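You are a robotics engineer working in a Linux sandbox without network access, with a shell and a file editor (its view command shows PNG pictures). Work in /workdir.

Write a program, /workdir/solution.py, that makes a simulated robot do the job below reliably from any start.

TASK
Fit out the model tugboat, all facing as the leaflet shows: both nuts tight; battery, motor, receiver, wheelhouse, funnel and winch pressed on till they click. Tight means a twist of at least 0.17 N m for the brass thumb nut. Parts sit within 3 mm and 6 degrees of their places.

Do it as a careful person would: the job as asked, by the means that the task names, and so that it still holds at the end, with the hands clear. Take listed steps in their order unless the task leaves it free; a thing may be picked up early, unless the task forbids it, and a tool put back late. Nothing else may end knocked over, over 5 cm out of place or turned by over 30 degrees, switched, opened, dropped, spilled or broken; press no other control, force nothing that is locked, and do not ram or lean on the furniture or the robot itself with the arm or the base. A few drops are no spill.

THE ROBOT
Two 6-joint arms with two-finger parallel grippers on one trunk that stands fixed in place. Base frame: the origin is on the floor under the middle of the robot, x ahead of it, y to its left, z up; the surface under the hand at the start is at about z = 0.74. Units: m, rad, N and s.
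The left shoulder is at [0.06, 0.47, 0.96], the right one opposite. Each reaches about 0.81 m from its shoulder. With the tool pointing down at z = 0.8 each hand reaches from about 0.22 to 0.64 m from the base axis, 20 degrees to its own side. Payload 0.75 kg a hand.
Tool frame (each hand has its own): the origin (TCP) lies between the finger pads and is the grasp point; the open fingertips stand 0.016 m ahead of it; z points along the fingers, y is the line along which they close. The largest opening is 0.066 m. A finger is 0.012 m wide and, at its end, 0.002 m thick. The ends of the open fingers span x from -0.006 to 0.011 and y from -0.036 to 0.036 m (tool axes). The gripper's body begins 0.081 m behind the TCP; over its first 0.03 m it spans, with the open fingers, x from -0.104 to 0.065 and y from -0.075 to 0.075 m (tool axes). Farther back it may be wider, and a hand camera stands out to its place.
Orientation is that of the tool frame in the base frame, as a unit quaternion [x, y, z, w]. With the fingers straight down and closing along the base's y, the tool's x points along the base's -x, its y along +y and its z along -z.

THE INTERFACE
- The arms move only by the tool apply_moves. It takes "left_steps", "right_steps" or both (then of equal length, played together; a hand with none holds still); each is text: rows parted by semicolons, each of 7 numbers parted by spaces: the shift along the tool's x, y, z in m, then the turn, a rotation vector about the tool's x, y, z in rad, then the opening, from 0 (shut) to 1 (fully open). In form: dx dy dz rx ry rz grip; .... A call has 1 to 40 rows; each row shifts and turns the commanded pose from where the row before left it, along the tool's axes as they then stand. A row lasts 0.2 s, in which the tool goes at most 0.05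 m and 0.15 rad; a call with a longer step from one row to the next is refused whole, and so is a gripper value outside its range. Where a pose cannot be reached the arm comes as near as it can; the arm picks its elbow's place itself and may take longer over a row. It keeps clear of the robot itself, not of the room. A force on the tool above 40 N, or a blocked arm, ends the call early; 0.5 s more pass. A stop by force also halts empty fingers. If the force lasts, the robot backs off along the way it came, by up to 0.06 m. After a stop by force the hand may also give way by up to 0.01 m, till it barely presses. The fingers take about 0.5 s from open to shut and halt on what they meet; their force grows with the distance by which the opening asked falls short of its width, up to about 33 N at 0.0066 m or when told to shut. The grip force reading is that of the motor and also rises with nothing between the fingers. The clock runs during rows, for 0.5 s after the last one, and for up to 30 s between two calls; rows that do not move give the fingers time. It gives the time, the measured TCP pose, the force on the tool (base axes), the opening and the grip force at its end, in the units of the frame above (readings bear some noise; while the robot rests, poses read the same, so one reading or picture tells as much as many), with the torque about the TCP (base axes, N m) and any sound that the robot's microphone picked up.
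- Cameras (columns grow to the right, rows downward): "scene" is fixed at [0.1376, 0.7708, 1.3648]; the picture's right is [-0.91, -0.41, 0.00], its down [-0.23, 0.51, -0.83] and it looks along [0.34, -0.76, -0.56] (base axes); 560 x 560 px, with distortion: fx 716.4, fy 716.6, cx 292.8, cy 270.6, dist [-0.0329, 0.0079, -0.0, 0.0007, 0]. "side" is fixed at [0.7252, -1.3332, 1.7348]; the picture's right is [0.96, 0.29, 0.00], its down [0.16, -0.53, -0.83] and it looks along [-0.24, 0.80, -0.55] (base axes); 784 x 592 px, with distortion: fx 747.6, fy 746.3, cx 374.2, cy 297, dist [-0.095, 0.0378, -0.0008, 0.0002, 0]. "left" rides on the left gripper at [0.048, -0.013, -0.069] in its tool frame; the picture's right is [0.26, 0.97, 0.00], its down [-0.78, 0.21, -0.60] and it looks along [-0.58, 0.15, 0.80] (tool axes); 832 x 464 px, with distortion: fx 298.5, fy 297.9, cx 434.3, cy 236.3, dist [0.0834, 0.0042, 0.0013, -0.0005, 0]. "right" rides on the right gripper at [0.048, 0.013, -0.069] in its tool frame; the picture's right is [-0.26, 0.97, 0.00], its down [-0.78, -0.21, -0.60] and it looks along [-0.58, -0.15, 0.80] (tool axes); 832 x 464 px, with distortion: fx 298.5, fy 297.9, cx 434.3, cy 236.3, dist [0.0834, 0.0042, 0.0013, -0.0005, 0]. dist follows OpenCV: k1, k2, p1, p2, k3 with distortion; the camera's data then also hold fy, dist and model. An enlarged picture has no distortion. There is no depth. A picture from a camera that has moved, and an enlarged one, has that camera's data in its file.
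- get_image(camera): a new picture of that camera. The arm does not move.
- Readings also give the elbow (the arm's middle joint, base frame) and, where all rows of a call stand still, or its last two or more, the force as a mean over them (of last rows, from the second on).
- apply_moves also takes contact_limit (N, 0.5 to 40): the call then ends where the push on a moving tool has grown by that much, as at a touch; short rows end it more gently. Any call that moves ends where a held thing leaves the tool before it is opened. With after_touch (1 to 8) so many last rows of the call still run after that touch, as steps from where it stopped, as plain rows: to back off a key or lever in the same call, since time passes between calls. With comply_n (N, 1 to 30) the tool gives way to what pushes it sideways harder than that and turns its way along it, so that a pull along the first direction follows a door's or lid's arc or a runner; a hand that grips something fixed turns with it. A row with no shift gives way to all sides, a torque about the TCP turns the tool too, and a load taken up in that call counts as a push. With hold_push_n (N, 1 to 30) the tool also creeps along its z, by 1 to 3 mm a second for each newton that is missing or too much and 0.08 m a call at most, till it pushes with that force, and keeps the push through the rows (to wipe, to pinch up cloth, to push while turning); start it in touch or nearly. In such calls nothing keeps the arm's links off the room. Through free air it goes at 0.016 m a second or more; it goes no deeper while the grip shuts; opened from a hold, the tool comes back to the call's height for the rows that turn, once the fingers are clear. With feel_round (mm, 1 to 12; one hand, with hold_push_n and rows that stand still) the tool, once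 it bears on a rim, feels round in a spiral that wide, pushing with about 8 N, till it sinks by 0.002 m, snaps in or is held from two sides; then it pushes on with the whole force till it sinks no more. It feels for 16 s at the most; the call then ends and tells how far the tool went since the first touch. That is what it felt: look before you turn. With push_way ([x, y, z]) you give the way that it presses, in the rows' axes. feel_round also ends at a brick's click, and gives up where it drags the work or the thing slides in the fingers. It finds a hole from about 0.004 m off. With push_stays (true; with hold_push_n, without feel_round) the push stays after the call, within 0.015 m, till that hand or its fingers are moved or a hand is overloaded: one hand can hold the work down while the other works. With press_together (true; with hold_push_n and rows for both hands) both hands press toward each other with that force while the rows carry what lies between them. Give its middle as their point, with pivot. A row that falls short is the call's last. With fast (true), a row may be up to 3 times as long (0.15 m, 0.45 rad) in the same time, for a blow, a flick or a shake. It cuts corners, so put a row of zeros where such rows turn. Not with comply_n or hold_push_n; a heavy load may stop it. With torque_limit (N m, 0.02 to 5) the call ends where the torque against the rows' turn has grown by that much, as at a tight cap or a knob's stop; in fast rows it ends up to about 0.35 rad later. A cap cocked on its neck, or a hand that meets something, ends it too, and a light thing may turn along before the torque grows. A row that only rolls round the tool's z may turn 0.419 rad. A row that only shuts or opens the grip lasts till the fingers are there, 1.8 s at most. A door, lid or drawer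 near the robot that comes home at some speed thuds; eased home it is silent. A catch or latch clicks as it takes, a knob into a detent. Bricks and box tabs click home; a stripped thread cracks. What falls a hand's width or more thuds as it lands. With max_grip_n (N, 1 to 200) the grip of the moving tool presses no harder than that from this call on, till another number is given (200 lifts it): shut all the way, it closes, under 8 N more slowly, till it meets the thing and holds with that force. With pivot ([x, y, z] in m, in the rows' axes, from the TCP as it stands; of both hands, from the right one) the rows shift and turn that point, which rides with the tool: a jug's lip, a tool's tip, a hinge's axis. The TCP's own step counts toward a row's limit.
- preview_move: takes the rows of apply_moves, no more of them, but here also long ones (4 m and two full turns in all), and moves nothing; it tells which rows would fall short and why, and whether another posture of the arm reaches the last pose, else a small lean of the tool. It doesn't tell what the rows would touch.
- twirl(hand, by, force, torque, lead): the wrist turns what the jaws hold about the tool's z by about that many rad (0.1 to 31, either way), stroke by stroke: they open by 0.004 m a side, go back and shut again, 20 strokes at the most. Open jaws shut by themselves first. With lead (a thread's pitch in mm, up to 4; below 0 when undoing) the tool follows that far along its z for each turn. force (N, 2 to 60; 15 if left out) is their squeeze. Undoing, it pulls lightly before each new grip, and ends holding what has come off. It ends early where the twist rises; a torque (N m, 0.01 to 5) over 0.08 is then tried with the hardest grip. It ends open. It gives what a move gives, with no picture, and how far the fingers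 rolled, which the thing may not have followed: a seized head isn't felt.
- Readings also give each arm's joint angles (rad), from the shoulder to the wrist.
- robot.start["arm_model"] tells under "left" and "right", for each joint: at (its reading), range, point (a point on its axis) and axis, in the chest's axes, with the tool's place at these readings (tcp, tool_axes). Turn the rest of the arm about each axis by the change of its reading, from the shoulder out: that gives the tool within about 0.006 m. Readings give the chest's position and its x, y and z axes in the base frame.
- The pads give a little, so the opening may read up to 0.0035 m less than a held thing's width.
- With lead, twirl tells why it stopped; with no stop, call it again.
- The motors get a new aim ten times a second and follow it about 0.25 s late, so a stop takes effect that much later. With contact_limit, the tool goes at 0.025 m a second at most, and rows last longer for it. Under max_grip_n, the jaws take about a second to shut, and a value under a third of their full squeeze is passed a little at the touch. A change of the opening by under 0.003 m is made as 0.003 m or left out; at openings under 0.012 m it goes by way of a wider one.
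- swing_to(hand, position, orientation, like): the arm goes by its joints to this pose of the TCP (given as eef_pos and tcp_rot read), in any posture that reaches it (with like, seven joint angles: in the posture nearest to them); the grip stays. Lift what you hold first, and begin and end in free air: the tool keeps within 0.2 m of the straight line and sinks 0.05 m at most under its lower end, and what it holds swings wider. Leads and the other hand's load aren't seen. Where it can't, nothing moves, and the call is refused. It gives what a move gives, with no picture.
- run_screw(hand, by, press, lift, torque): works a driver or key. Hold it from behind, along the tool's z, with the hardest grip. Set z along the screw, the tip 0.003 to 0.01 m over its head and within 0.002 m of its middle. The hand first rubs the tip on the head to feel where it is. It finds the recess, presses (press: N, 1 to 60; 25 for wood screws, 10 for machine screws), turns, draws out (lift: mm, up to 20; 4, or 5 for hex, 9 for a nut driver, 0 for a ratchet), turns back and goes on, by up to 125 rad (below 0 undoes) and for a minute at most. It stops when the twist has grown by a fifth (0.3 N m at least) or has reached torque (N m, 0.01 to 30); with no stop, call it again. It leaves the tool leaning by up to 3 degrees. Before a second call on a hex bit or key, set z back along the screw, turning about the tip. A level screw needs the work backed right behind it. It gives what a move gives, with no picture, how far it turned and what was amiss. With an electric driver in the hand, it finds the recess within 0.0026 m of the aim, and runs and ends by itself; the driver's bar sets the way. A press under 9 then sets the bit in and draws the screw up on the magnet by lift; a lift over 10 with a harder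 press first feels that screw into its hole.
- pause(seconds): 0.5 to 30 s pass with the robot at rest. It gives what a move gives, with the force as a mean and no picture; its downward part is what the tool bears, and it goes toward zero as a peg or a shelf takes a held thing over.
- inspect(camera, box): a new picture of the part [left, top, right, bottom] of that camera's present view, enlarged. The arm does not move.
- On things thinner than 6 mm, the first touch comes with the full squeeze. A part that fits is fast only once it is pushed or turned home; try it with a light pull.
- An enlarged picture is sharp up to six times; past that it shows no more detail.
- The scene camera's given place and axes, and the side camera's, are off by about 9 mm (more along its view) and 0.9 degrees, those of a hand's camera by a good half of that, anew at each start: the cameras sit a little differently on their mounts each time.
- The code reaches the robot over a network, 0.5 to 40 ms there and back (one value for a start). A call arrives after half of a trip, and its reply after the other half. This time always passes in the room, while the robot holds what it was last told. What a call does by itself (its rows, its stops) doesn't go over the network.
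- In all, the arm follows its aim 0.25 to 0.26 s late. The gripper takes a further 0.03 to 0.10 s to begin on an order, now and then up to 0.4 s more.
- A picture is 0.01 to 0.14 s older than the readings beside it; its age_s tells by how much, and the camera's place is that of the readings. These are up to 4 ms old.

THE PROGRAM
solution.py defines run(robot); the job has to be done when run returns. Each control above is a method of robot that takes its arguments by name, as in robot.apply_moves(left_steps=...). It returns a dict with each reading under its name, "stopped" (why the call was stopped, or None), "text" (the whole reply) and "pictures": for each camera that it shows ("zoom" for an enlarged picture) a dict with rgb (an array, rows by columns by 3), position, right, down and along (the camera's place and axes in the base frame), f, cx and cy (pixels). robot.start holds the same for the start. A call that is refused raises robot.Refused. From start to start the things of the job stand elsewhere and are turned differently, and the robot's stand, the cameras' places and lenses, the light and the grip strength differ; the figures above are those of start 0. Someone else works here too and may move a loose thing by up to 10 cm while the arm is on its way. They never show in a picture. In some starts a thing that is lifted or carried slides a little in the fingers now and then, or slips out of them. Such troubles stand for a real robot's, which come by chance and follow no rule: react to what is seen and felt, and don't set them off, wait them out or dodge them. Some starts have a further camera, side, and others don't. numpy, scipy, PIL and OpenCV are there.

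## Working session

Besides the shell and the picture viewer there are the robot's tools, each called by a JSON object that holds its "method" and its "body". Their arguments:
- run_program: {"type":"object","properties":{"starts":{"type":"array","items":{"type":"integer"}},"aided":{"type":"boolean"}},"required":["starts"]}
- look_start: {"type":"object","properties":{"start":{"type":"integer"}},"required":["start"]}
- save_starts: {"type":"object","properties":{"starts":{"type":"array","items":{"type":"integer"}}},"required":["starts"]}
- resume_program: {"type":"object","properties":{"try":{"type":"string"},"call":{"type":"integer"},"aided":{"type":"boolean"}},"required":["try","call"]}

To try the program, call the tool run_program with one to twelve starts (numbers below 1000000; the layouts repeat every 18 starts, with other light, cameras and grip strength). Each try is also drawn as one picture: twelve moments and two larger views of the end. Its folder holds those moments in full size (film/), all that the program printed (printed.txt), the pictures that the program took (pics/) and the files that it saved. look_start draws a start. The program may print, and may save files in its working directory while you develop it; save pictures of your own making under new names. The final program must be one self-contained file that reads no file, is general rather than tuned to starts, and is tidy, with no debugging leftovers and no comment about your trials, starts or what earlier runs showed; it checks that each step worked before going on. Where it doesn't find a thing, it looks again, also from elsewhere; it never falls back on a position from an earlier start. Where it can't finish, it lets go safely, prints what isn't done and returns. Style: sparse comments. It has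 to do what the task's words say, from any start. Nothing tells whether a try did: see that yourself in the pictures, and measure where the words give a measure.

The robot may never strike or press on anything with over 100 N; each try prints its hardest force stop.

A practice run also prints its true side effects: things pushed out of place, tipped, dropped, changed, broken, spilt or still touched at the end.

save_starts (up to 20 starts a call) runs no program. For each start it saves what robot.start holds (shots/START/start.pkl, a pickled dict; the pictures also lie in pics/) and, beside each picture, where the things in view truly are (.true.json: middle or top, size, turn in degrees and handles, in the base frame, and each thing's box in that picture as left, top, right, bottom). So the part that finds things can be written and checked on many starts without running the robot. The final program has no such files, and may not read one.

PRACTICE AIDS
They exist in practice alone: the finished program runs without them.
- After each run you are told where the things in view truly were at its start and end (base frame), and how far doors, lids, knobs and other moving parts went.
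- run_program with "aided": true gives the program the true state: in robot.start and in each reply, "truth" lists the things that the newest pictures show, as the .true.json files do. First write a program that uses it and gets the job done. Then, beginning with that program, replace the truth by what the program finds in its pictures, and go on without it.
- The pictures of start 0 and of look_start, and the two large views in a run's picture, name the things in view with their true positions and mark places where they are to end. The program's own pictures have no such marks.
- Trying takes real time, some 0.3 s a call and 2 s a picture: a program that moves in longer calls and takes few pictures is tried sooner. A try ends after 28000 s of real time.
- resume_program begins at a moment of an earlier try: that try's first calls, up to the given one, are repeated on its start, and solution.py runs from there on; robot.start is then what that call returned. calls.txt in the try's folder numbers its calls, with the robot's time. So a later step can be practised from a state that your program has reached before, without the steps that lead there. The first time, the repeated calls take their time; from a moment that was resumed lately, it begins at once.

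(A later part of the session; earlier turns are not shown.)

```bash
cd /workdir; cat src/l_hands*; cat dev/ed.py; cat build.py
```

```text
# ---------------------------------------------------------------- taking and placing

NUDGED = spread(4, 4, 0.7, 0.2, 0.2, 1.5)
GRIPPED = spread(0.7, 0.7, 0.2, 0.6, 0.6, 1)
SLID = spread(3, 3, 3, 5, 5, 5)
SEATED = spread(1.5, 1.5, 1.5, 2, 2, 2)
ON_STUD = spread(0.6, 0.6, 3, 0.5, 0.5, 0.1)
AROUND = level(np.indices((16, 16)).reshape(2, -1).T - 7.5, 0) * 2 * MM
TWIST = 0.25


def overlap(thing, tool):
    """How far the fingertips reach down past a thing's top."""
    return thing.top - apply(tool, TIP)[2] + 5 * MM * abs(tool[2, 0])


class Hands(Scene):
    def planner(self, thing):
        return Planner(self.arms, self.table, thing, self.others(thing))

    def move_boat(self, T):
        for thing in self.things:
            if thing.seat is not None:
                thing.T = T @ thing.seat

    def see_large(self, view, thing, cov):
        """The pose of the hull or deck. Its sides still match after a move along them, so its ends must match too."""
        found = self.locate(view, thing, cov)
        if found.support < 0.36 or found.lengthwise < 0.24 / (1 + len(thing.missed)):
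            thing.missed += (thing.middle,)
            raise Lost(thing if thing.seat is None else self.hull)
        return camera(view) @ found.T

    def see_boat(self, view, cov=NUDGED):
        self.move_boat(laid(self.hull.T))
        base = self.hull if self.deck.seat is None else self.deck
        self.move_boat(self.see_large(view, base, cov) @ inv(base.seat))

    def see_after_knock(self):
        self.see_boat(self.look_at(raised(self.hull.T, RIM_Z * MM)[:3, 3]), NUDGED * 4)
        if self.deck.seat is None:
            self.see_lying(self.look_at(self.deck.middle), self.deck)

    def see_lying(self, view, thing):
        if thing.seat is not None:
            self.see_boat(view)
        elif thing.kind is DECK:
            thing.T = rested(thing.T)
            thing.T = self.see_large(view, thing, NUDGED if thing.T[2, 3] < TABLE + MM else PERCHED)
        else:
            find_ground(view, self.others())
            score, T = self.seek(thing, [view], thing.middle + AROUND, 12 if thing.fallen else 3)
            if score < (0.5 if thing.fallen else 0.4):
                thing.missed += (thing.middle,)
                raise Lost(thing)
            thing.T = T

    def find_part(self, thing, views, spot, radius):
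        others = self.others(thing)
        for view in views:
            find_ground(view, others)
        P = plan_grid(CELL)
        share, seen = clutter_map(views, others)
        boat = clearance([self.hull, self.deck], P + UP * 2 * MM) < 0.02
        odd = (share > 0.55) & (seen > 0.02) & (clearance(others, P + UP * 2 * MM) > 4 * MM)
        spots = P[(boat | broad(odd, 0.009)) & (norm(P - spot) < radius) & self.table.open]
        for _ in range(2 if len(spots) else 0):
            score, T = self.seek(thing, views, spots, 14)
            if score < 0.5:
                break
            spot, close = apply(T, thing.kind.middle), []
            for _ in range(2):
                close.append(self.look_at(spot, close, enlarged=True))
            score, T = self.seek(thing, close, spot + AROUND, 14)
            show(self, close[-1], 'close', [Thing(thing.kind, T)], 1)
            if score > 0.62:
                return T
            thing.missed += (spot,)

    def find_boat(self, thing, views):
        """The pose of the hull or the loose deck; a fallen deck may lie on the hull."""
        base = self.deck if self.deck.seat is not None else thing
        pattern, height = (DECK_PATTERN, PLATE_Z) if base is self.deck else (HULL_PATTERN, RIM_Z)
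        feet = [base.seat[2, 3]] if base.seat is not None else [0, 0.04, 0.088] if base.fallen else [0]
        found, view, _ = max((self.search(base.kind, pattern, views, height * MM, foot) for foot in feet),
                             key=lambda result: result[0].support + result[0].lengthwise)
        log('again', found.support, found.lengthwise, found.count)
        if found.support > 0.45 and found.lengthwise > 0.24:
            return camera(view) @ found.T @ inv(np.eye(4) if base.seat is None else base.seat)

    def find_again(self, thing):
        """Looks for a thing round the place where it was last known, then over the whole table."""
        spot, views = laid(thing.T)[:3, 3], []
        for radius in (0.11, 0.2, 1.0):
            if radius < 1:
                for _ in range(2):
                    views.append(self.look_at(spot, views))
            else:
                views += self.survey()
                self.look_behind_hull(views)
            T = self.find_part(thing, views, spot, radius) if thing.kind in SMALL else self.find_boat(thing, views)
            if T is not None:
                thing.T, thing.lost = T, False
                if thing.kind in SMALL:
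                    self.table.account_for(thing)
                return self.move_boat(self.hull.T)
        raise Stuck(f'the {thing.kind.name} is not to be found')

    def see_held(self, view):
        """Measures how the held part sits in the fingers."""
        arm, thing = view.arm, view.arm.held
        mount = arm.calibration.mount
        firm, slid = (settle(thing.model, [view], inv(mount) @ grip, cov, self.in_sight(view, thing))
                      for grip, cov in ((arm.first_grip, GRIPPED), (arm.grip, SLID)))
        log('held', thing.kind.name, round(firm.support, 2), firm.count, fm(gap(arm.first_grip, mount @ firm.T)), 'slid', round(slid.support, 2), slid.count, fm(gap(arm.first_grip, mount @ slid.T)))
        arm.grip = mount @ firm.T
        if slid.support > firm.support + 0.07:
            arm.grip = arm.first_grip = mount @ slid.T
        thing.T = arm.T @ arm.grip

    def approach(self, arm, thing, grasp):
        """Hovers over a thing; False if it turns out to lie otherwise than was planned for."""
        self.use(arm)
        planned, goal = thing.T, levelled(thing.T @ grasp.T)
        self.attempt = thing, (arm, goal)
        over, lifts = raised(goal, overlap(thing, goal) + 25 * MM), np.arange(0, 0.1, 0.01)
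        arm.opening = min(grasp.opening + 16 * MM, FULL_OPEN)
        tight = self.planner(thing).room(np.array([raised(over, lift) for lift in lifts]), arm.opening) < 8 * MM
        extra = (lifts[tight] + 0.01).max(initial=0)
        arm.travel(raised(over, extra))
        if extra:
            arm.opening = grasp.opening
            arm.lower(over, grasp.point, 2 * MM, extra)
        view = arm.picture()
        self.see_lying(view, thing)
        show(self, view, 'lying', [thing])
        thing.T = min(thing.T @ thing.kind.turns, key=lambda T: norm(gap(planned, T)[3:]))
        off = gap(planned, thing.T)
        return norm(off[:3]) < 9 * MM and norm(off[3:]) < 14 * DEG

    def take(self, arm, thing, grasp, planner):
        goal = levelled(thing.T @ grasp.T)
        arm.opening = planner.widest(goal, grasp.opening)
        arm.lower(goal, grasp.point, 1.8 * MM, overlap(thing, goal))
        if (goal - arm.T)[2, 3] > 2 * MM:
            arm.rise(0.01)
            arm.lower(goal, grasp.point, 1.8 * MM)
        there = norm(((goal - arm.T) @ grasp.point)[:3, 3]) < 8 * MM
        if there:
            arm.open(0)
        log('shut', arm.width, grasp.width, fm(gap(goal, arm.T)))
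        if not there or abs(arm.width + MM - grasp.width) > 3.5 * MM:
            empty = arm.width < 3 * MM and thing.kind in SMALL
            arm.open(grasp.opening)
            arm.rise(0.05)
            if empty:
                thing.missed += (thing.middle,)
                raise Lost(thing)
            raise Trouble(f'the fingers missed the {thing.kind.name}')
        grip = inv(arm.T) @ thing.T
        R = turn_onto(grip[:3, :3] @ grasp.square[:3, 1], (0, 1, 0)) @ grip[:3, :3]
        arm.grip = arm.first_grip = pose(R, apply(grip, grasp.contact) * [1, 0, 1] - R @ grasp.contact)
        arm.held, arm.grasp = thing, grasp
        thing.fallen = thing.tumbled or thing.ungauged
        if thing.kind is not DECK or thing.T[2, 3] < TABLE + 0.01:
            thing.home = thing.T

    def gauge(self, arm):
        """Tells by its width how the bar in the fingers lies."""
        bar, broad_side_up = arm.held, arm.width > 14.2 * MM
        self.let_go(arm)
        bar.T, bar.fallen = bar.T @ BAR.rests[ON_SIDE * broad_side_up], False

    def lift(self, arm):
        arm.rise(0.03)
        view = arm.picture()
        self.see_held(view)
        show(self, view, 'held', [arm.held])

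    def carry(self, arm, T):
        arm.travel(T @ inv(arm.grip), functools.partial(self.planner(arm.held).heights, arm), 0.022)

    def let_go(self, arm):
        arm.relax()
        thing, arm.held = arm.held, None
        thing.T = arm.T @ arm.grip
        arm.open(FULL_OPEN if thing.kind is DECK else self.planner(thing).widest(arm.T, arm.grasp.width + 2 * GAP))
        arm.rise(0.05)

    def set_down(self, arm, T):
        self.carry(arm, raised(T, 0.025))
        arm.lower(raised(T, 2 * MM) @ inv(arm.grip), arm.grip, 3 * MM)
        arm.push(2, rest=4)
        log('set', fm(gap(T, arm.T @ arm.grip)), arm.force)
        thing = arm.held
        self.let_go(arm)
        thing.give, thing.missed = 0.0, ()
        if thing.kind in SMALL:
            rest, T = thing.settled()
            thing.T = T @ thing.kind.rests[rest]
            thing.fallen &= not (thing.kind is BAR and thing.tumbled)

    def drag(self, arm, way):
        """Slides the boat over the table, easing the hull's weight or bearing down on the loose-lying deck."""
        start, by_deck = arm.T, arm.held is self.deck
        if not by_deck:
            arm.play([arm.unstick()], rest=0)
        for share in np.minimum(np.arange(1, norm(way) / 0.025 + 4) * 0.025 / norm(way), 1):
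            left = (shift(*way * share) @ start - arm.T)[:3, 3] * [1, 1, 0.5]
            log('   drag', np.round(left / MM, 1), arm.force)
            if arm.halted or left @ way < 6 * MM * norm(way) and share == 1:
                break
            aims = line(arm.aim, shift(*left * (0.7 if share == 1 else 1)) @ arm.aim, 0.006)
            arm.push(3, aims) if by_deck else arm.play(aims)
        T = laid(arm.T @ arm.grip @ inv(arm.held.seat))
        for thing in self.things:
            if thing.middle[2] > TABLE + FLOOR_Z * MM:
                thing.T = T @ inv(self.hull.T) @ thing.T
        self.move_boat(T)

    def hover(self, arm, seat):
        """Carries the held part to just over its seat, and measures both."""
        kind = arm.held.kind
        heights = [kind.depth + 14 * MM]
        if seat[2, 3] < RIM_Z * MM:
            heights.insert(0, (STUD_TOP + 10) * MM - seat[2, 3])
        for height in heights:
            if height is heights[0]:
                self.carry(arm, raised(self.hull.T @ seat, height))
            else:
                arm.descend(raised(self.hull.T @ seat, height) @ inv(arm.grip))
            view = arm.picture()
            self.see_held(view)
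            if kind is not DECK:
                self.see_boat(view)
            show(self, view, 'hover', [arm.held, self.hull if self.deck.seat is None else self.deck])

    def insert(self, arm, seat):
        """Sets the held part onto its seat, feeling for it if need be; tells whether it sank in."""
        kind, goal = arm.held.kind, self.hull.T @ seat
        sunk = kind.perch + min((kind.depth - kind.perch) / 2, 4 * MM)

        def on_rim():
            log('at', fm(gap(goal, arm.held.T)), arm.force)
            return gap(goal, arm.held.T)[2] > sunk and not arm.snapped

        arm.snapped = False
        arm.lower(raised(goal, kind.depth + 2 * MM) @ inv(arm.grip), arm.grip, 0.6 * MM)
        for force in (3, 5):
            arm.push(force, rest=5)
            if not on_rim():
                break
        if on_rim() or arm.held.tries:
            arm.push(5, feel_round=4)
        return not on_rim()

    def press(self, arm, forces=(14, 22, 27)):
        for force in forces:
            if not arm.snapped:
                arm.push(force, rest=6)
                log('pressed', force, np.round(arm.T[:3, 3] / MM, 1), arm.force)
        arm.push(2, rest=5)

    def press_from_above(self, thing):
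        """Presses a part home with the shut fingertips."""
        arm = thing.arm
        goal = pose(self.hull.T[:3, :3] @ thing.tool[:3, :3], apply(thing.T, thing.kind.crown)) @ shift(*-TIP)
        arm.opening, arm.snapped = 0, False
        arm.travel(raised(goal, 0.025), lambda way: 0)
        arm.lower(raised(goal, 3 * MM), shift(*TIP), 1.5 * MM)
        self.press(arm, (4, 14, 22, 27, 30))
        arm.rise(0.05)
        arm.open(0.04)

    def grip_nut(self, nut, roll):
        """Takes a new grip on a nut on its stud; tells how high it stands."""
        arm = nut.arm
        arm.open(0.034)
        if arm.T[2, 3] < nut.T[2, 3] + 0.022:
            arm.rise(0.012)
        arm.roll(roll - arm.q[5])
        view = arm.picture()
        self.see_boat(view)
        nut.T = raised(nut.T, 4 * MM)
        found = self.locate(view, nut, ON_STUD)
        seat = self.hull.T @ nut.seat
        height = np.clip(gap(seat, camera(view) @ found.T)[2], 0, NUT.depth)
        nut.T = raised(seat, height)
        arm.lower(plumb(arm.T, apply(nut.T, UP * (TIP[2] + 8 * MM))), np.eye(4), 1.4 * MM)
        arm.open(0)
        log('nut', round(height / MM, 1), 'width', arm.width, np.round(apply(inv(arm.T), seat[:3, 3]) / MM, 1))
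        if abs(arm.width - 0.024) > 2 * MM:
            gone = arm.width < 0.02 and found.support < 0.3
            arm.open(0.034)
            if gone:
                nut.seat, nut.started = None, False
                raise Lost(nut)
            raise Trouble('the fingers missed the thumb nut')
        return height

    def tighten(self, nut):
        """Runs a nut down stroke by stroke. The last turns are short, as slipping pads walk off it."""
        arm, snug = nut.arm, False
        for _ in range(20):
            height = self.grip_nut(nut, np.clip(arm.q[5], -2.3, 2.3) if snug else -2.77)
            if not snug:
                snug = not arm.roll(5.55, torque_limit=0.13)
                continue
            arm.roll(0.4, torque_limit=TWIST)
            twist = -np.dot(arm.reply[arm.side + '_torque'], arm.read[:3, 2])
            log('TIGHT', arm.reply['stopped'], round(twist, 3))
            snug = twist > 0.09
            if 'torque' in str(arm.reply['stopped']) or twist > TWIST:
                nut.done, snug = height < 3.5 * MM, False
                if nut.done:
                    break
                arm.roll(-2.7 - arm.q[5])
        arm.open(0.034)
        arm.rise(0.05)

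    def inspect_deck(self, view):
        """The deck lies level on the rim only with both studs through it, and then it shows where the hull is."""
        seat = self.deck.T = self.hull.T @ self.deck.seat
        found = self.locate(view, self.deck, SLID)
        self.deck.T = camera(view) @ found.T
        show(self, view, 'seated', [self.deck])
        off = gap(seat, self.deck.T)
        down = found.support > 0.4 and found.lengthwise > 0.2 and abs(off[2]) < 3 * MM and norm(off[3:5]) < 1.5 * DEG
        if down:
            self.move_boat(laid(self.deck.T @ inv(self.deck.seat)))
        return down

    def inspect_seat(self, view, thing):
        """Whether the part lies as one that is set in should."""
        if thing.kind is DECK:
            return self.inspect_deck(view)
        self.see_boat(view)
        seat = thing.T = raised(self.hull.T @ thing.seat, thing.kind.perch)
        snug, free = (self.locate(view, thing, cov) for cov in (STILL / 4, SEATED))
        thing.T = camera(view) @ free.T
        show(self, view, 'seated', [thing, self.hull])
        off = gap(seat, thing.T)
        near = norm(off[:3]) < 3 * MM and norm(off[3:]) < 6 * DEG
        return free.support > 0.25 and (near or snug.support > free.support - 0.05)
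def sub(f,a,b):
    f='/workdir/src/'+f+'.py' if '/' not in f else f
    s=open(f).read(); assert s.count(a)==1,(f,s.count(a),a); open(f,'w').write(s.replace(a,b))
def cut(f,a,b,new):
    f='/workdir/src/'+f+'.py' if '/' not in f else f
    s=open(f).read(); assert s.count(a)==1,(f,s.count(a),a); i=s.index(a); j=s.index(b,i+len(a)) if b else len(s); open(f,'w').write(s[:i]+new+s[j:])
import glob,re,sys
out=[]
for f in sorted(glob.glob('/workdir/src/*_*.py')):
    out+=[l for l in open(f).read().split('\n')[:-1] if not re.match(r'\s*(log|show|checkpoint)\(',l)]+['','']
text=re.sub(r'\n{4,}','\n\n\n','\n'.join(out)).rstrip()+'\n'
open(sys.argv[1] if len(sys.argv)>1 else '/workdir/solution.py','w').write(text); compile(text,'s','exec'); print(text.count('\n'),'lines')
```

```bash
cd /workdir; cat src/ia_recognise.py src/k_scene.py
```

```text
# ---------------------------------------------------------------- telling the loose parts apart

CELL, DOT, SKETCH, BEARINGS = 3 * MM, 2 * MM, 21, 36


def unhidden(view, P, things):
    uv, shown = visible(view, P)
    for thing in things:
        back = inv(thing.T)
        shown[shown] = thing.model.entry(apply(back, camera(view)[:3, 3]), apply(back, P[shown]), 7 * MM)[0] > 1
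    return uv, shown


def worth(view, P, things):
    """How good a look the view has at the points P."""
    uv, shown = unhidden(view, P, things)
    sight = camera(view)[:3, 3] - P
    steep = sight[..., 2] / norm(sight)
    return uv, shown * (steep > 0.45) * steep ** 2 * 0.3 / np.maximum(norm(sight), 0.2)


def oddness(tone):
    light = tone.mean(-1)
    return np.hypot(norm(tone - light[..., None]) / 0.13, light / np.where(light > 0, 0.4, 0.6))


def find_ground(view, things):
    """Gives the view its tones relative to the bare table's, and how unlike bare table each pixel is."""
    P = plan_grid(0.01)
    uv, shown = unhidden(view, P[(P[..., 0] > 0.22) & (P[..., 0] < 0.66) & (np.abs(P[..., 1]) < 0.38)], things)
    tone, edges = view.blurred(1.0), norm(view.field(0))
    ground = np.median(sample(tone, uv[shown]), 0) if shown.sum() > 20 else np.log(np.add(TABLE_GREY, 24))
    small, busy = (cv2.resize(a, None, fx=0.125, fy=0.125, interpolation=cv2.INTER_AREA) for a in (tone, edges))
    for _ in range(3):
        weight = np.float32((busy < 0.1) & (oddness(small - ground) < 0.7))[..., None] + 1e-4
        ground = (cv2.GaussianBlur(weight * small + 1e-3 * ground, (0, 0), 6)
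                  / (cv2.GaussianBlur(weight, (0, 0), 6)[..., None] + 1e-3))
    view.relative = tone - cv2.resize(np.float32(ground), tuple(view.size))
    odd = np.minimum(np.maximum(oddness(view.relative) ** 2, 3 * edges), 1)
    view.clutter = cv2.morphologyEx(np.float32(odd), cv2.MORPH_CLOSE, np.ones((9, 9)))


def clutter_map(views, things):
    """The share of the views in which each cell of the table is not bare, and how well the cell is seen."""
    total, weights = 0, 0
    for view in views:
        uv, weight = worth(view, plan_grid(CELL) + UP * 4 * MM, things)
        total, weights = total + weight * sample(view.clutter, uv), weights + weight
    return (total + 1e-3) / (weights + 1e-3), weights


def disc(diameter):
    return cv2.getStructuringElement(cv2.MORPH_ELLIPSE, (int(diameter / CELL) | 1,) * 2)


def broad(mask, diameter):
    return cv2.morphologyEx(np.uint8(mask), cv2.MORPH_OPEN, disc(diameter)) > 0


def distance(mask):
    """From each cell to the mask's edge; below 0 inside."""
    outside, inside = (cv2.distanceTransform(np.uint8(part), cv2.DIST_L2, 5) for part in (~mask, mask))
    return (outside - inside) * CELL


def clearance(things, P):
    return np.min([thing.model.room(apply(inv(thing.T), P)) for thing in things], 0)


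class Table:
    """The table top, and what else than the known things stands on it."""

    LOW, SLOPE = 0.085, 1.8

    def __init__(self, views, things):
        P = plan_grid(CELL)
        share, weight = clutter_map(views, things)
        known = clearance(things, P + UP * 2 * MM) < 12 * MM
        labels = cv2.connectedComponents(np.uint8(~broad(share > 0.6, 0.014) | known), connectivity=4)[1]
        bare = labels == np.bincount(labels[known]).argmax()
        top = np.zeros(bare.shape, np.uint8)
        rectangle = cv2.minAreaRect(cv2.findNonZero(np.uint8(broad(bare, 0.03))))
        cv2.fillConvexPoly(top, np.int32(cv2.boxPoints(rectangle)), 1)
        self.corner, self.edge, self.taken = P[0, 0, :2], -distance(top > 0), ~bare & (top > 0)
        self.open = (self.edge > 0) & (distance(bare) < 0.09)
        self.spots = P[self.open & broad((share > 0.65) & (weight > 0.02), 0.015) & ~known]
        self.bare = np.float32(bare & (share < 0.55) | known)
        self.to_known, self.to_loose = np.full((2, *bare.shape), np.inf)
        for thing in things:
            self.account_for(thing)

    def account_for(self, thing):
        """What was seen where this thing is no longer counts as something else."""
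        away = clearance([thing], plan_grid(CELL) + UP * 2 * MM)
        self.to_known = np.minimum(self.to_known, away)
        if thing.kind is not DECK:
            self.to_loose = np.minimum(self.to_loose, away)
        known = self.to_known < 12 * MM
        apart = (distance(known) > 0.035) & (self.edge > 0.045)
        wide = broad(self.taken & ~known & (self.to_loose > 0.024), 0.075)
        self.other = distance(wide | broad(self.taken & apart, 0.03))

    def at(self, grid, P):
        return sample(grid, ((P[..., :2] - self.corner) / CELL)[..., ::-1])

    def room(self, P):
        """Level distance from the other things, which are taken to be the taller the broader they are."""
        height = P[..., 2] - TABLE
        return self.at(self.other, P) + (height > self.LOW) * height / self.SLOPE


def screen(middle, sight, half):
    """A square of dots facing along the sight, and its axes."""
    right = np.cross(UP, sight) / norm(np.cross(UP, sight))
    axes = np.array([np.cross(sight, right), right])
    return middle + (np.indices((2 * half + 1,) * 2).transpose(1, 2, 0) - half) @ axes * DOT, axes


def traits(tone):
    """Hue, lightness and edges of a small picture, each kept within bounds."""
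    tone = cv2.GaussianBlur(np.float32(tone), (0, 0), 0.6)
    hue = tone[..., :3] @ np.array([[0.7, -0.4], [0, 0.8], [-0.7, -0.4]])
    light = tone[..., :3].mean(2)
    gx, gy = np.gradient(tone, axis=(0, 1))
    xx, yy, xy = (gx * gx).sum(2), (gy * gy).sum(2), (gx * gy).sum(2)
    edges = np.dstack([xx - yy, 2 * xy]) / (xx + yy + 0.09 ** 2)[..., None]
    return np.float32(np.dstack([hue / np.hypot(norm(hue), 0.3)[..., None], 0.6 * light / np.hypot(light, 0.6), edges]))


@functools.lru_cache(60)
def sketches(model, slope, far):
    """The traits of a model seen from each bearing at a slope, and the dots that tell of it."""
    looks, windows = [], []
    for bearing in np.arange(BEARINGS) * 2 * np.pi / BEARINGS:
        sight = rot(UP * bearing) @ [np.cos(slope), 0, np.sin(slope)]
        dots = screen(UP * 15 * MM, sight, SKETCH)[0]
        t, face = (a.reshape(dots.shape[:2]) for a in model.entry(UP * 15 * MM + far * sight, dots.reshape(-1, 3)))
        hit = np.isfinite(t)
        tone = model.tones[face] - np.log(np.add(TABLE_GREY, 24))
        looks.append(traits(np.dstack([tone, np.full(hit.shape, 0.4)]) * hit[..., None]))
        windows.append(cv2.dilate(np.float32(hit), cv2.getStructuringElement(cv2.MORPH_ELLIPSE, (9, 9))))
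    looks, windows = np.array(looks), np.array(windows)
    return looks.reshape(BEARINGS, -1), (looks ** 2).sum(3).reshape(BEARINGS, -1), windows.reshape(BEARINGS, -1)


def likeness(models, views, spots, things):
    """For spots close together: how much each model, at each yaw, looks like what the views show."""
    middle = spots.mean(0) + UP * 15 * MM
    near = middle + box(-12, 12, -12, 12, -12, 0) * MM
    best = sorted(((worth(view, near, things)[1].mean(), i) for i, view in enumerate(views)), reverse=True)
    total, weights = np.zeros((len(spots), len(models), BEARINGS)), 0.03
    for weight, i in best[:5]:
        if weight <= 0.2 * best[0][0]:
            break
        sight = camera(views[i])[:3, 3] - middle
        dots, axes = screen(middle, sight / norm(sight), SKETCH + 12)
        uv, shown = unhidden(views[i], dots - sight / norm(sight) * 5 * MM, things)
        seen = traits(sample(views[i].relative, visible(views[i], dots)[0])) * shown[..., None]
        corners = np.round((spots - spots.mean(0)) @ axes.T / DOT).astype(int).clip(-12, 12) + 12
        seen, power, shown = (np.array([a[r:r + 2 * SKETCH + 1, c:c + 2 * SKETCH + 1].ravel() for r, c in corners])
                              for a in (seen, (seen ** 2).sum(2), np.float32(shown)))
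        slope = min(round(np.arcsin(sight[2] / norm(sight)) / DEG / 10) * 10, 88) * DEG
        order = (round(np.arctan2(sight[1], sight[0]) / (2 * np.pi) * BEARINGS) - np.arange(BEARINGS)) % BEARINGS
        for k, model in enumerate(models):
            looks, powers, windows = sketches(model, slope, 0.3 if norm(sight) > 0.19 else 0.12)
            due = shown @ powers.T
            share = weight * (due / powers.sum(1)) ** 2
            alike = seen @ looks.T / np.sqrt((due + 1) * (power @ windows.T + 0.15 * due + 1))
            total[:, k] += (share * alike)[:, order]
            weights = weights + np.eye(len(models))[k][:, None] * share[:, None, order]
    return total / weights


def has_bore(views, T, things):
    """Tells a thumb nut from a domed one by the dark hole in its top."""
    centres = apply(T, level(np.indices((7, 7)).reshape(2, -1).T - 3, 16) * MM)
    total, weights = 0, 1e-3
    for view in views:
        uv, weight = worth(view, centres, things)
        if weight.min() > 0:
            light = view.relative.mean(2)
            around = sample(light, visible(view, centres[:, None] + circle(0, 7 * MM, n=10))[0])
            total += weight.mean() * np.clip((around.min(1) - sample(light, uv)).max(), 0, 0.4)
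            weights += weight.mean()
    return total / weights > 0.2


def tiles(spots):
    cells = (spots - spots.min(0, initial=9)) // (0.0331, 0.0331, 0.012)
    labels = np.unique(cells, axis=0, return_inverse=True)[1].ravel()
    return [spots[labels == label] for label in set(labels)]


def recognise(views, spots, table, things):
    """What stands at the spots, the likeliest first: (likeness, kind, pose)."""
    guesses, found = [], []
    for group in tiles(spots):
        score = likeness([kind.model for kind in SMALL], views, group, things)
        for k, kind in enumerate(SMALL):
            spot, yaw = np.unravel_index(score[:, k].argmax(), score[:, k].shape)
            bare = table.at(table.bare, group[spot] + circle(0, kind.radius + 18 * MM)).mean()
            T = flat(group[spot], yaw * 2 * np.pi / BEARINGS)
            guesses.append((score[spot, k, yaw] - 0.15 * (1 - bare), kind, T))
    for score, kind, T in sorted(guesses, key=lambda guess: -guess[0]):
        apart = (norm((T - S)[:2, 3]) > 0.7 * (kind.radius + other.radius) + 4 * MM for _, other, S in found)
        if score > 0.22 and all(apart):
            found.append((score, kind, T))
    return [(score, kind, T) for score, kind, T in found if kind is not NUT or has_bore(views, T, things)]


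def ranked(kind, found):
    return sorted(((score, T) for score, other, T in found if other is kind), key=lambda pair: -pair[0])


def doubtful(kind, found):
    """The places of the last part of a kind and of its rival, if it shows poorly or they are hard to choose between."""
    pair = ranked(kind, found)[len(kind.seats) - 1:][:2]
    clear = pair and pair[0][0] > max([0.78] + [score + 0.15 for score, _ in pair[1:]])
    return [] if clear else [T[:3, 3] for score, T in pair if score > 0.5]


def guess_poses(kind, rests, views, spots, things, count):
    """The likeliest distinct ways for a part to lie at one of the spots, in one of the given rests:
    (rest, level pose) pairs."""
    guesses, kept = [], []
    rests, models = zip(*((rest, model) for rest in rests for model in kind.looks(rest)))
    for group in tiles(spots):
        score = likeness(models, views, group, things)
        best = score.max(0)
        for k, yaw in np.argwhere((best >= np.roll(best, 1, 1)) & (best > np.roll(best, -1, 1)) & (best > 0.12)):
            guesses.append((best[k, yaw], rests[k], flat(group[score[:, k, yaw].argmax()], yaw * 2 * np.pi / BEARINGS)))
    for _, rest, T in sorted(guesses, key=lambda guess: -guess[0]):
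        if len(kept) < count and all(kind.unlike(T @ kind.rests[rest], S @ kind.rests[other]) > 1 for other, S in kept):
            kept.append((rest, T))
    return kept


def resemblance(view, model, T, size, others):
    """How far the view differs from one of the others alone in the way that a model at T would make it differ.
    Poses are in the camera's axes; the last of the others is the fingers."""
    middle = apply(T, (model.low.min(0) + model.high.max(0)) / 2)
    ticks = np.linspace(-size, size, 61)
    X = middle + np.stack(np.meshgrid(ticks, ticks), -1) @ np.linalg.svd(middle[None])[2][1:]
    _, tone, _, index = cast([(model, T), *others], X.reshape(-1, 3))
    behind = cast(others, X.reshape(-1, 3))[1]
    uv, index, grey = view.project(X), index.reshape(X.shape[:2]), np.log(np.add(TABLE_GREY, 24))
    hidden = cv2.dilate(np.uint8(index == len(others)), np.ones((5, 5))) > 0
    window = (norm(X - middle) < size) & view.inside(uv) & ~hidden
    bare = traits(behind.reshape(X.shape) - grey)
    due = (traits(np.dstack([tone.reshape(X.shape) - grey, 0.3 * (index == 0)])) - bare)[window]
    seen = (traits(sample(view.relative, uv)) - bare)[window]
    return (due * seen).sum() / np.sqrt(((due ** 2).sum() + 3) * ((seen ** 2).sum() + 3))



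# ---------------------------------------------------------------- what is known of the table

SURVEY = ((0.28, 0.1, 1.0, 0, 15), (0.3, 0.12, 0.98, -70, 10), (0.3, 0.0, 1.0, 0, 0), (0.42, 0.1, 1.0, -60, 10),
          (0.45, 0.1, 0.98, 60, 0), (0.5, 0.15, 1.0, 0, 20), (0.52, 0.2, 0.98, -90, 0), (0.52, 0.3, 1.0, 0, 15),
          (0.4, 0.3, 1.0, 0, 20), (0.3, 0.3, 1.0, 0, 10))
STILL = spread(1, 1, 1, 0.1, 0.1, 0.3)
LYING = spread(2.5, 2.5, 0.5, 0.3, 0.3, 4)
PERCHED = spread(3, 3, 4, 10, 10, 6)
WORKPLACE = np.array([0.35, 0, TABLE])


class Scene:
    busy = attempt = None

    def __init__(self, robot):
        self.robot = robot
        self.arms = [Arm(robot, side) for side in ('left', 'right')]
        self.sightings, self.things = [], []

    def others(self, thing=None):
        return [other for other in self.things if other is not thing and not other.lost]

    def park(self, arm):
        arm.travel(upright((0.27, np.sign(arm.chain.shoulder[1]) * 0.5, 1.02)))

    def use(self, arm):
        if arm is not self.busy:
            self.park(self.arms[arm is self.arms[0]])
            self.busy = arm

    def learn(self, view, place, found):
        self.sightings.append(Sighting(view.arm.calibration, view.q, place, found))
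        adjust([arm.calibration for arm in self.arms], self.sightings)

    def survey(self):
        views = []
        for arm in self.arms:
            self.use(arm)
            side = np.sign(arm.chain.shoulder[1])
            for x, y, z, yaw, pitch in SURVEY:
                arm.travel(upright((x, side * y, z), side * yaw * DEG, pitch * DEG))
                views.append(arm.picture())
        return views

    def search(self, kind, pattern, views, height, foot=0.0):
        best = None
        for T in match(pattern, views, height, foot, keep=4):
            view = max(views, key=lambda v: visible(v, apply(T, kind.model.points[::10]))[1].sum())
            found = settle(kind.model, [view], inv(camera(view)) @ T, doubt(view, T, spread(3, 3, 1, 0.1, 0.1, 2)),
                           own_fingers(view))
            if best is None or found.support + found.lengthwise > best[0].support + best[0].lengthwise:
                best = found, view, T
        return best

    def confirm(self, kind, place, view):
        found = settle(kind.model, [view], inv(camera(view)) @ place.T, doubt(view, place.T, STILL), own_fingers(view))
        if found.support > 0.35 and found.count > 40:
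            self.learn(view, place, found)

    def calibrate(self, views):
        """Finds the deck and the hull, and from them where the hands and their cameras truly are."""
        P, deck = plan_grid(0.01), None

        def green(view):
            tone, weight = flatten(view, P)
            return weight.any() and ((greenness(tone, weight) > 0.5) * weight).sum()

        for arm in self.arms:
            own = sorted((v for v in views if v.arm is arm), key=green, reverse=True)
            self.learn(own[0], None, find_fingers(own))
            found, view, T = self.search(DECK, DECK_PATTERN, own[:1], PLATE_Z * MM)
            deck = deck or Place(T)
            self.learn(view, deck, found)
            for view in own[1:]:
                self.confirm(DECK, deck, view)
        found, best, T = self.search(HULL, HULL_PATTERN, views, RIM_Z * MM)
        hull = Place(T)
        self.learn(best, hull, found)
        for view in views:
            if view is not best:
                self.confirm(HULL, hull, view)
        self.hull, self.deck = Thing(HULL, hull.T), Thing(DECK, deck.T)
        self.hull.seat = np.eye(4)
        self.things += [self.hull, self.deck]

    def outlooks(self, spot, earlier):
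        """The poses from which a hand can look at a spot: (merit, arm, pose)."""
        for arm, yaw, pitch in itertools.product(self.arms, range(0, 360, 20), range(-50, 21, 10)):
            T, mount = upright((0, 0, 0), yaw * DEG, pitch * DEG), arm.calibration.mount
            eye, sight = apply(T, mount[:3, 3]), T[:3, :3] @ mount[:3, :3] @ (0, -0.2, 1)
            T[:3, 3] = spot - eye + sight * (TRAVEL + eye[2] - spot[2]) / sight[2]
            eye += T[:3, 3]
            if arm.chain.allows(T) and self.table.room(apply(T, hand_points(FULL_OPEN))).min() > 0.02:
                back = inv(self.hull.T)
                hidden = np.isfinite(HULL.model.entry(apply(back, eye), apply(back, spot[None]), 0.02)[0][0])
                used = sum(np.exp(-norm(camera(view)[:3, 3] - eye) / 0.06) for view in earlier)
                yield -sight[2] / norm(sight) - 0.3 * hidden - 0.3 * used + 0.03 * (arm is self.busy), arm, T

    def look_at(self, spot, earlier=(), enlarged=False):
        """A steep, clear view of a spot, or of the nearest one that allows it, from elsewhere than the earlier ones."""
        options = []
        for share in np.linspace(0, 1, 16):
            options = options or list(self.outlooks(spot + share * (WORKPLACE - spot), earlier))
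        _, arm, T = max(options, key=lambda option: option[0])
        self.use(arm)
        arm.opening = FULL_OPEN
        arm.travel(T)
        view = arm.picture()
        if enlarged:
            middle = np.clip(visible(view, spot[None])[0][0], view.size / 6, view.size * 5 / 6)
            view = arm.picture([*(middle - view.size / 6), *(middle + view.size / 6)])
        find_ground(view, self.others())
        return view

    def look_behind_hull(self, views):
        spots = [p for p in apply(self.hull.T, level(inset(OUTLINE, -45), 5) * MM) if p[0] > self.hull.T[0, 3] + 0.07]
        for _ in range(3):
            seen = sum(worth(view, np.array(spots), self.things)[1] for view in views)
            if seen.min() < 1.5:
                views.append(self.look_at(spots[seen.argmin()], views))

    def identify(self, views, spots):
        """What stands at the spots, by its looks and its edges: (score, kind, pose)."""
        guesses, found = recognise(views, spots, self.table, self.things), []
        for kind in SMALL:
            for score, _, T in [guess for guess in guesses if guess[1] is kind][:len(kind.seats) + 3]:
                found.append((score + self.bear_out(Thing(kind, T), 0, T, views, 3)[0] / 2, kind, T))
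        return found

    def find_parts(self, views):
        """Finds every small part; doubtful ones get a closer look."""
        for view in views:
            find_ground(view, self.things)
        self.table = Table(views, self.things)
        self.look_behind_hull(views)
        self.table = Table(views, self.things)
        found, looked = self.identify(views, self.table.spots), []
        for _ in range(6):
            doubts = [spot for kind in SMALL for spot in doubtful(kind, found)
                      if all(norm(spot - other) > 0.03 for other in looked)]
            if not doubts:
                break
            log('doubt', np.round(doubts[0], 3))
            looked.append(doubts[0])
            views.append(self.look_at(doubts[0], views))
            found = [f for f in found if norm(f[2][:3, 3] - doubts[0]) > 0.03]
            found += self.identify(views, self.table.spots[norm(self.table.spots - doubts[0]) < 0.025])
        log('found', ' '.join(f'{kind.name[:3]}{score * 100:.0f}' for score, kind, _ in sorted(found, key=lambda f: -f[0])))
        for kind in SMALL:
            poses = [T for score, T in ranked(kind, found) if score > 0.66]
            for k in range(len(kind.seats)):
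                thing = Thing(kind, poses[k] if k < len(poses) else flat(WORKPLACE))
                thing.lost = k >= len(poses)
                self.things.append(thing)
        self.table = Table(views, self.others())

    def in_sight(self, view, thing, T=None):
        """All that may hide a thing from the view, in the camera's axes."""
        back, spot = inv(camera(view)), (thing.T if T is None else T)[:2, 3]
        near = [other for other in self.others(thing)
                if norm(other.T[:2, 3] - spot) < other.kind.radius + thing.kind.radius + 0.13]
        return [(other.model, back @ other.T) for other in near] + own_fingers(view)

    def locate(self, view, thing, cov):
        due = inv(camera(view)) @ thing.T
        found = settle(thing.model, [view], due, doubt(view, thing.T, cov), self.in_sight(view, thing))
        log('locate', thing.kind.name, round(found.support, 2), round(found.lengthwise, 2), found.count, fm(gap(thing.T, camera(view) @ found.T)))
        return found

    def ground(self, P, thing):
        """The points P, moved up or down to the table, the deck or the boat."""
        P, eye = level(P[:, :2], TABLE), P.mean(0) + UP * 100
        under = [other for other in self.others(thing) if other.kind is DECK or other.seat is not None]
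        shares = [other.model.entry(apply(inv(other.T), eye), apply(inv(other.T), P))[0] for other in under]
        share = np.min([np.ones(len(P)), *shares], 0)
        return P + (1 - share[:, None]) * (eye - P)

    def bear_out(self, thing, rest, T, views, count=2):
        """How well the best views bear out that a part lies in a rest at T, and its fitted pose.
        Vivid colours score high even on a mere picture of something else."""
        kind, others, scores = thing.kind, self.others(thing), []
        points, cov = apply(T, kind.resting[rest].points), LYING if T[2, 3] < TABLE + 4 * MM else PERCHED
        for view in sorted(views, key=lambda view: worth(view, points, others)[1].mean())[-count:]:
            around, fits = self.in_sight(view, thing, T), []
            for model in kind.looks(rest):
                found = settle(model, [view], inv(camera(view)) @ T, doubt(view, T, cov), around)
                fits.append((found.support / 2 + resemblance(view, model, found.T, kind.size + 7 * MM, around), found))
            score, found = max(fits, key=lambda pair: pair[0])
            scores.append(score)
        return np.mean(scores) - 0.25 * (kind in VIVID), camera(view) @ found.T @ kind.rests[rest]

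    def seek(self, thing, views, spots, count):
        """The likeliest pose of a small part near the spots, and how well it shows."""
        kind, results = thing.kind, [(0.0, thing.T)]
        rests = [k for k in range(len(kind.rests)) if (kind, k) != (BAR, ON_SIDE)] if thing.fallen else [thing.rest]
        guesses = guess_poses(kind, rests, views, self.ground(spots, thing), self.others(thing), count)
        if not thing.lost:
            guesses.append(thing.settled())
        for rest, T in guesses:
            score, T = self.bear_out(thing, rest, T, views)
            known = not thing.lost and kind.unlike(T, thing.T) < 1
            doubts = sum(norm(spot - apply(T, kind.middle)) < 0.025 for spot in thing.missed)
            results.append((score - 0.1 * doubts + 0.02 * (rest == 0) + 0.06 * known, T))
        log('seek', kind.name, ' '.join('%.2f/%.0f' % (s, np.arccos(min(T[2, 2], 1)) / DEG) for s, T in sorted(results, key=lambda r: -r[0])[:5]))
        return max(results, key=lambda result: result[0])
```

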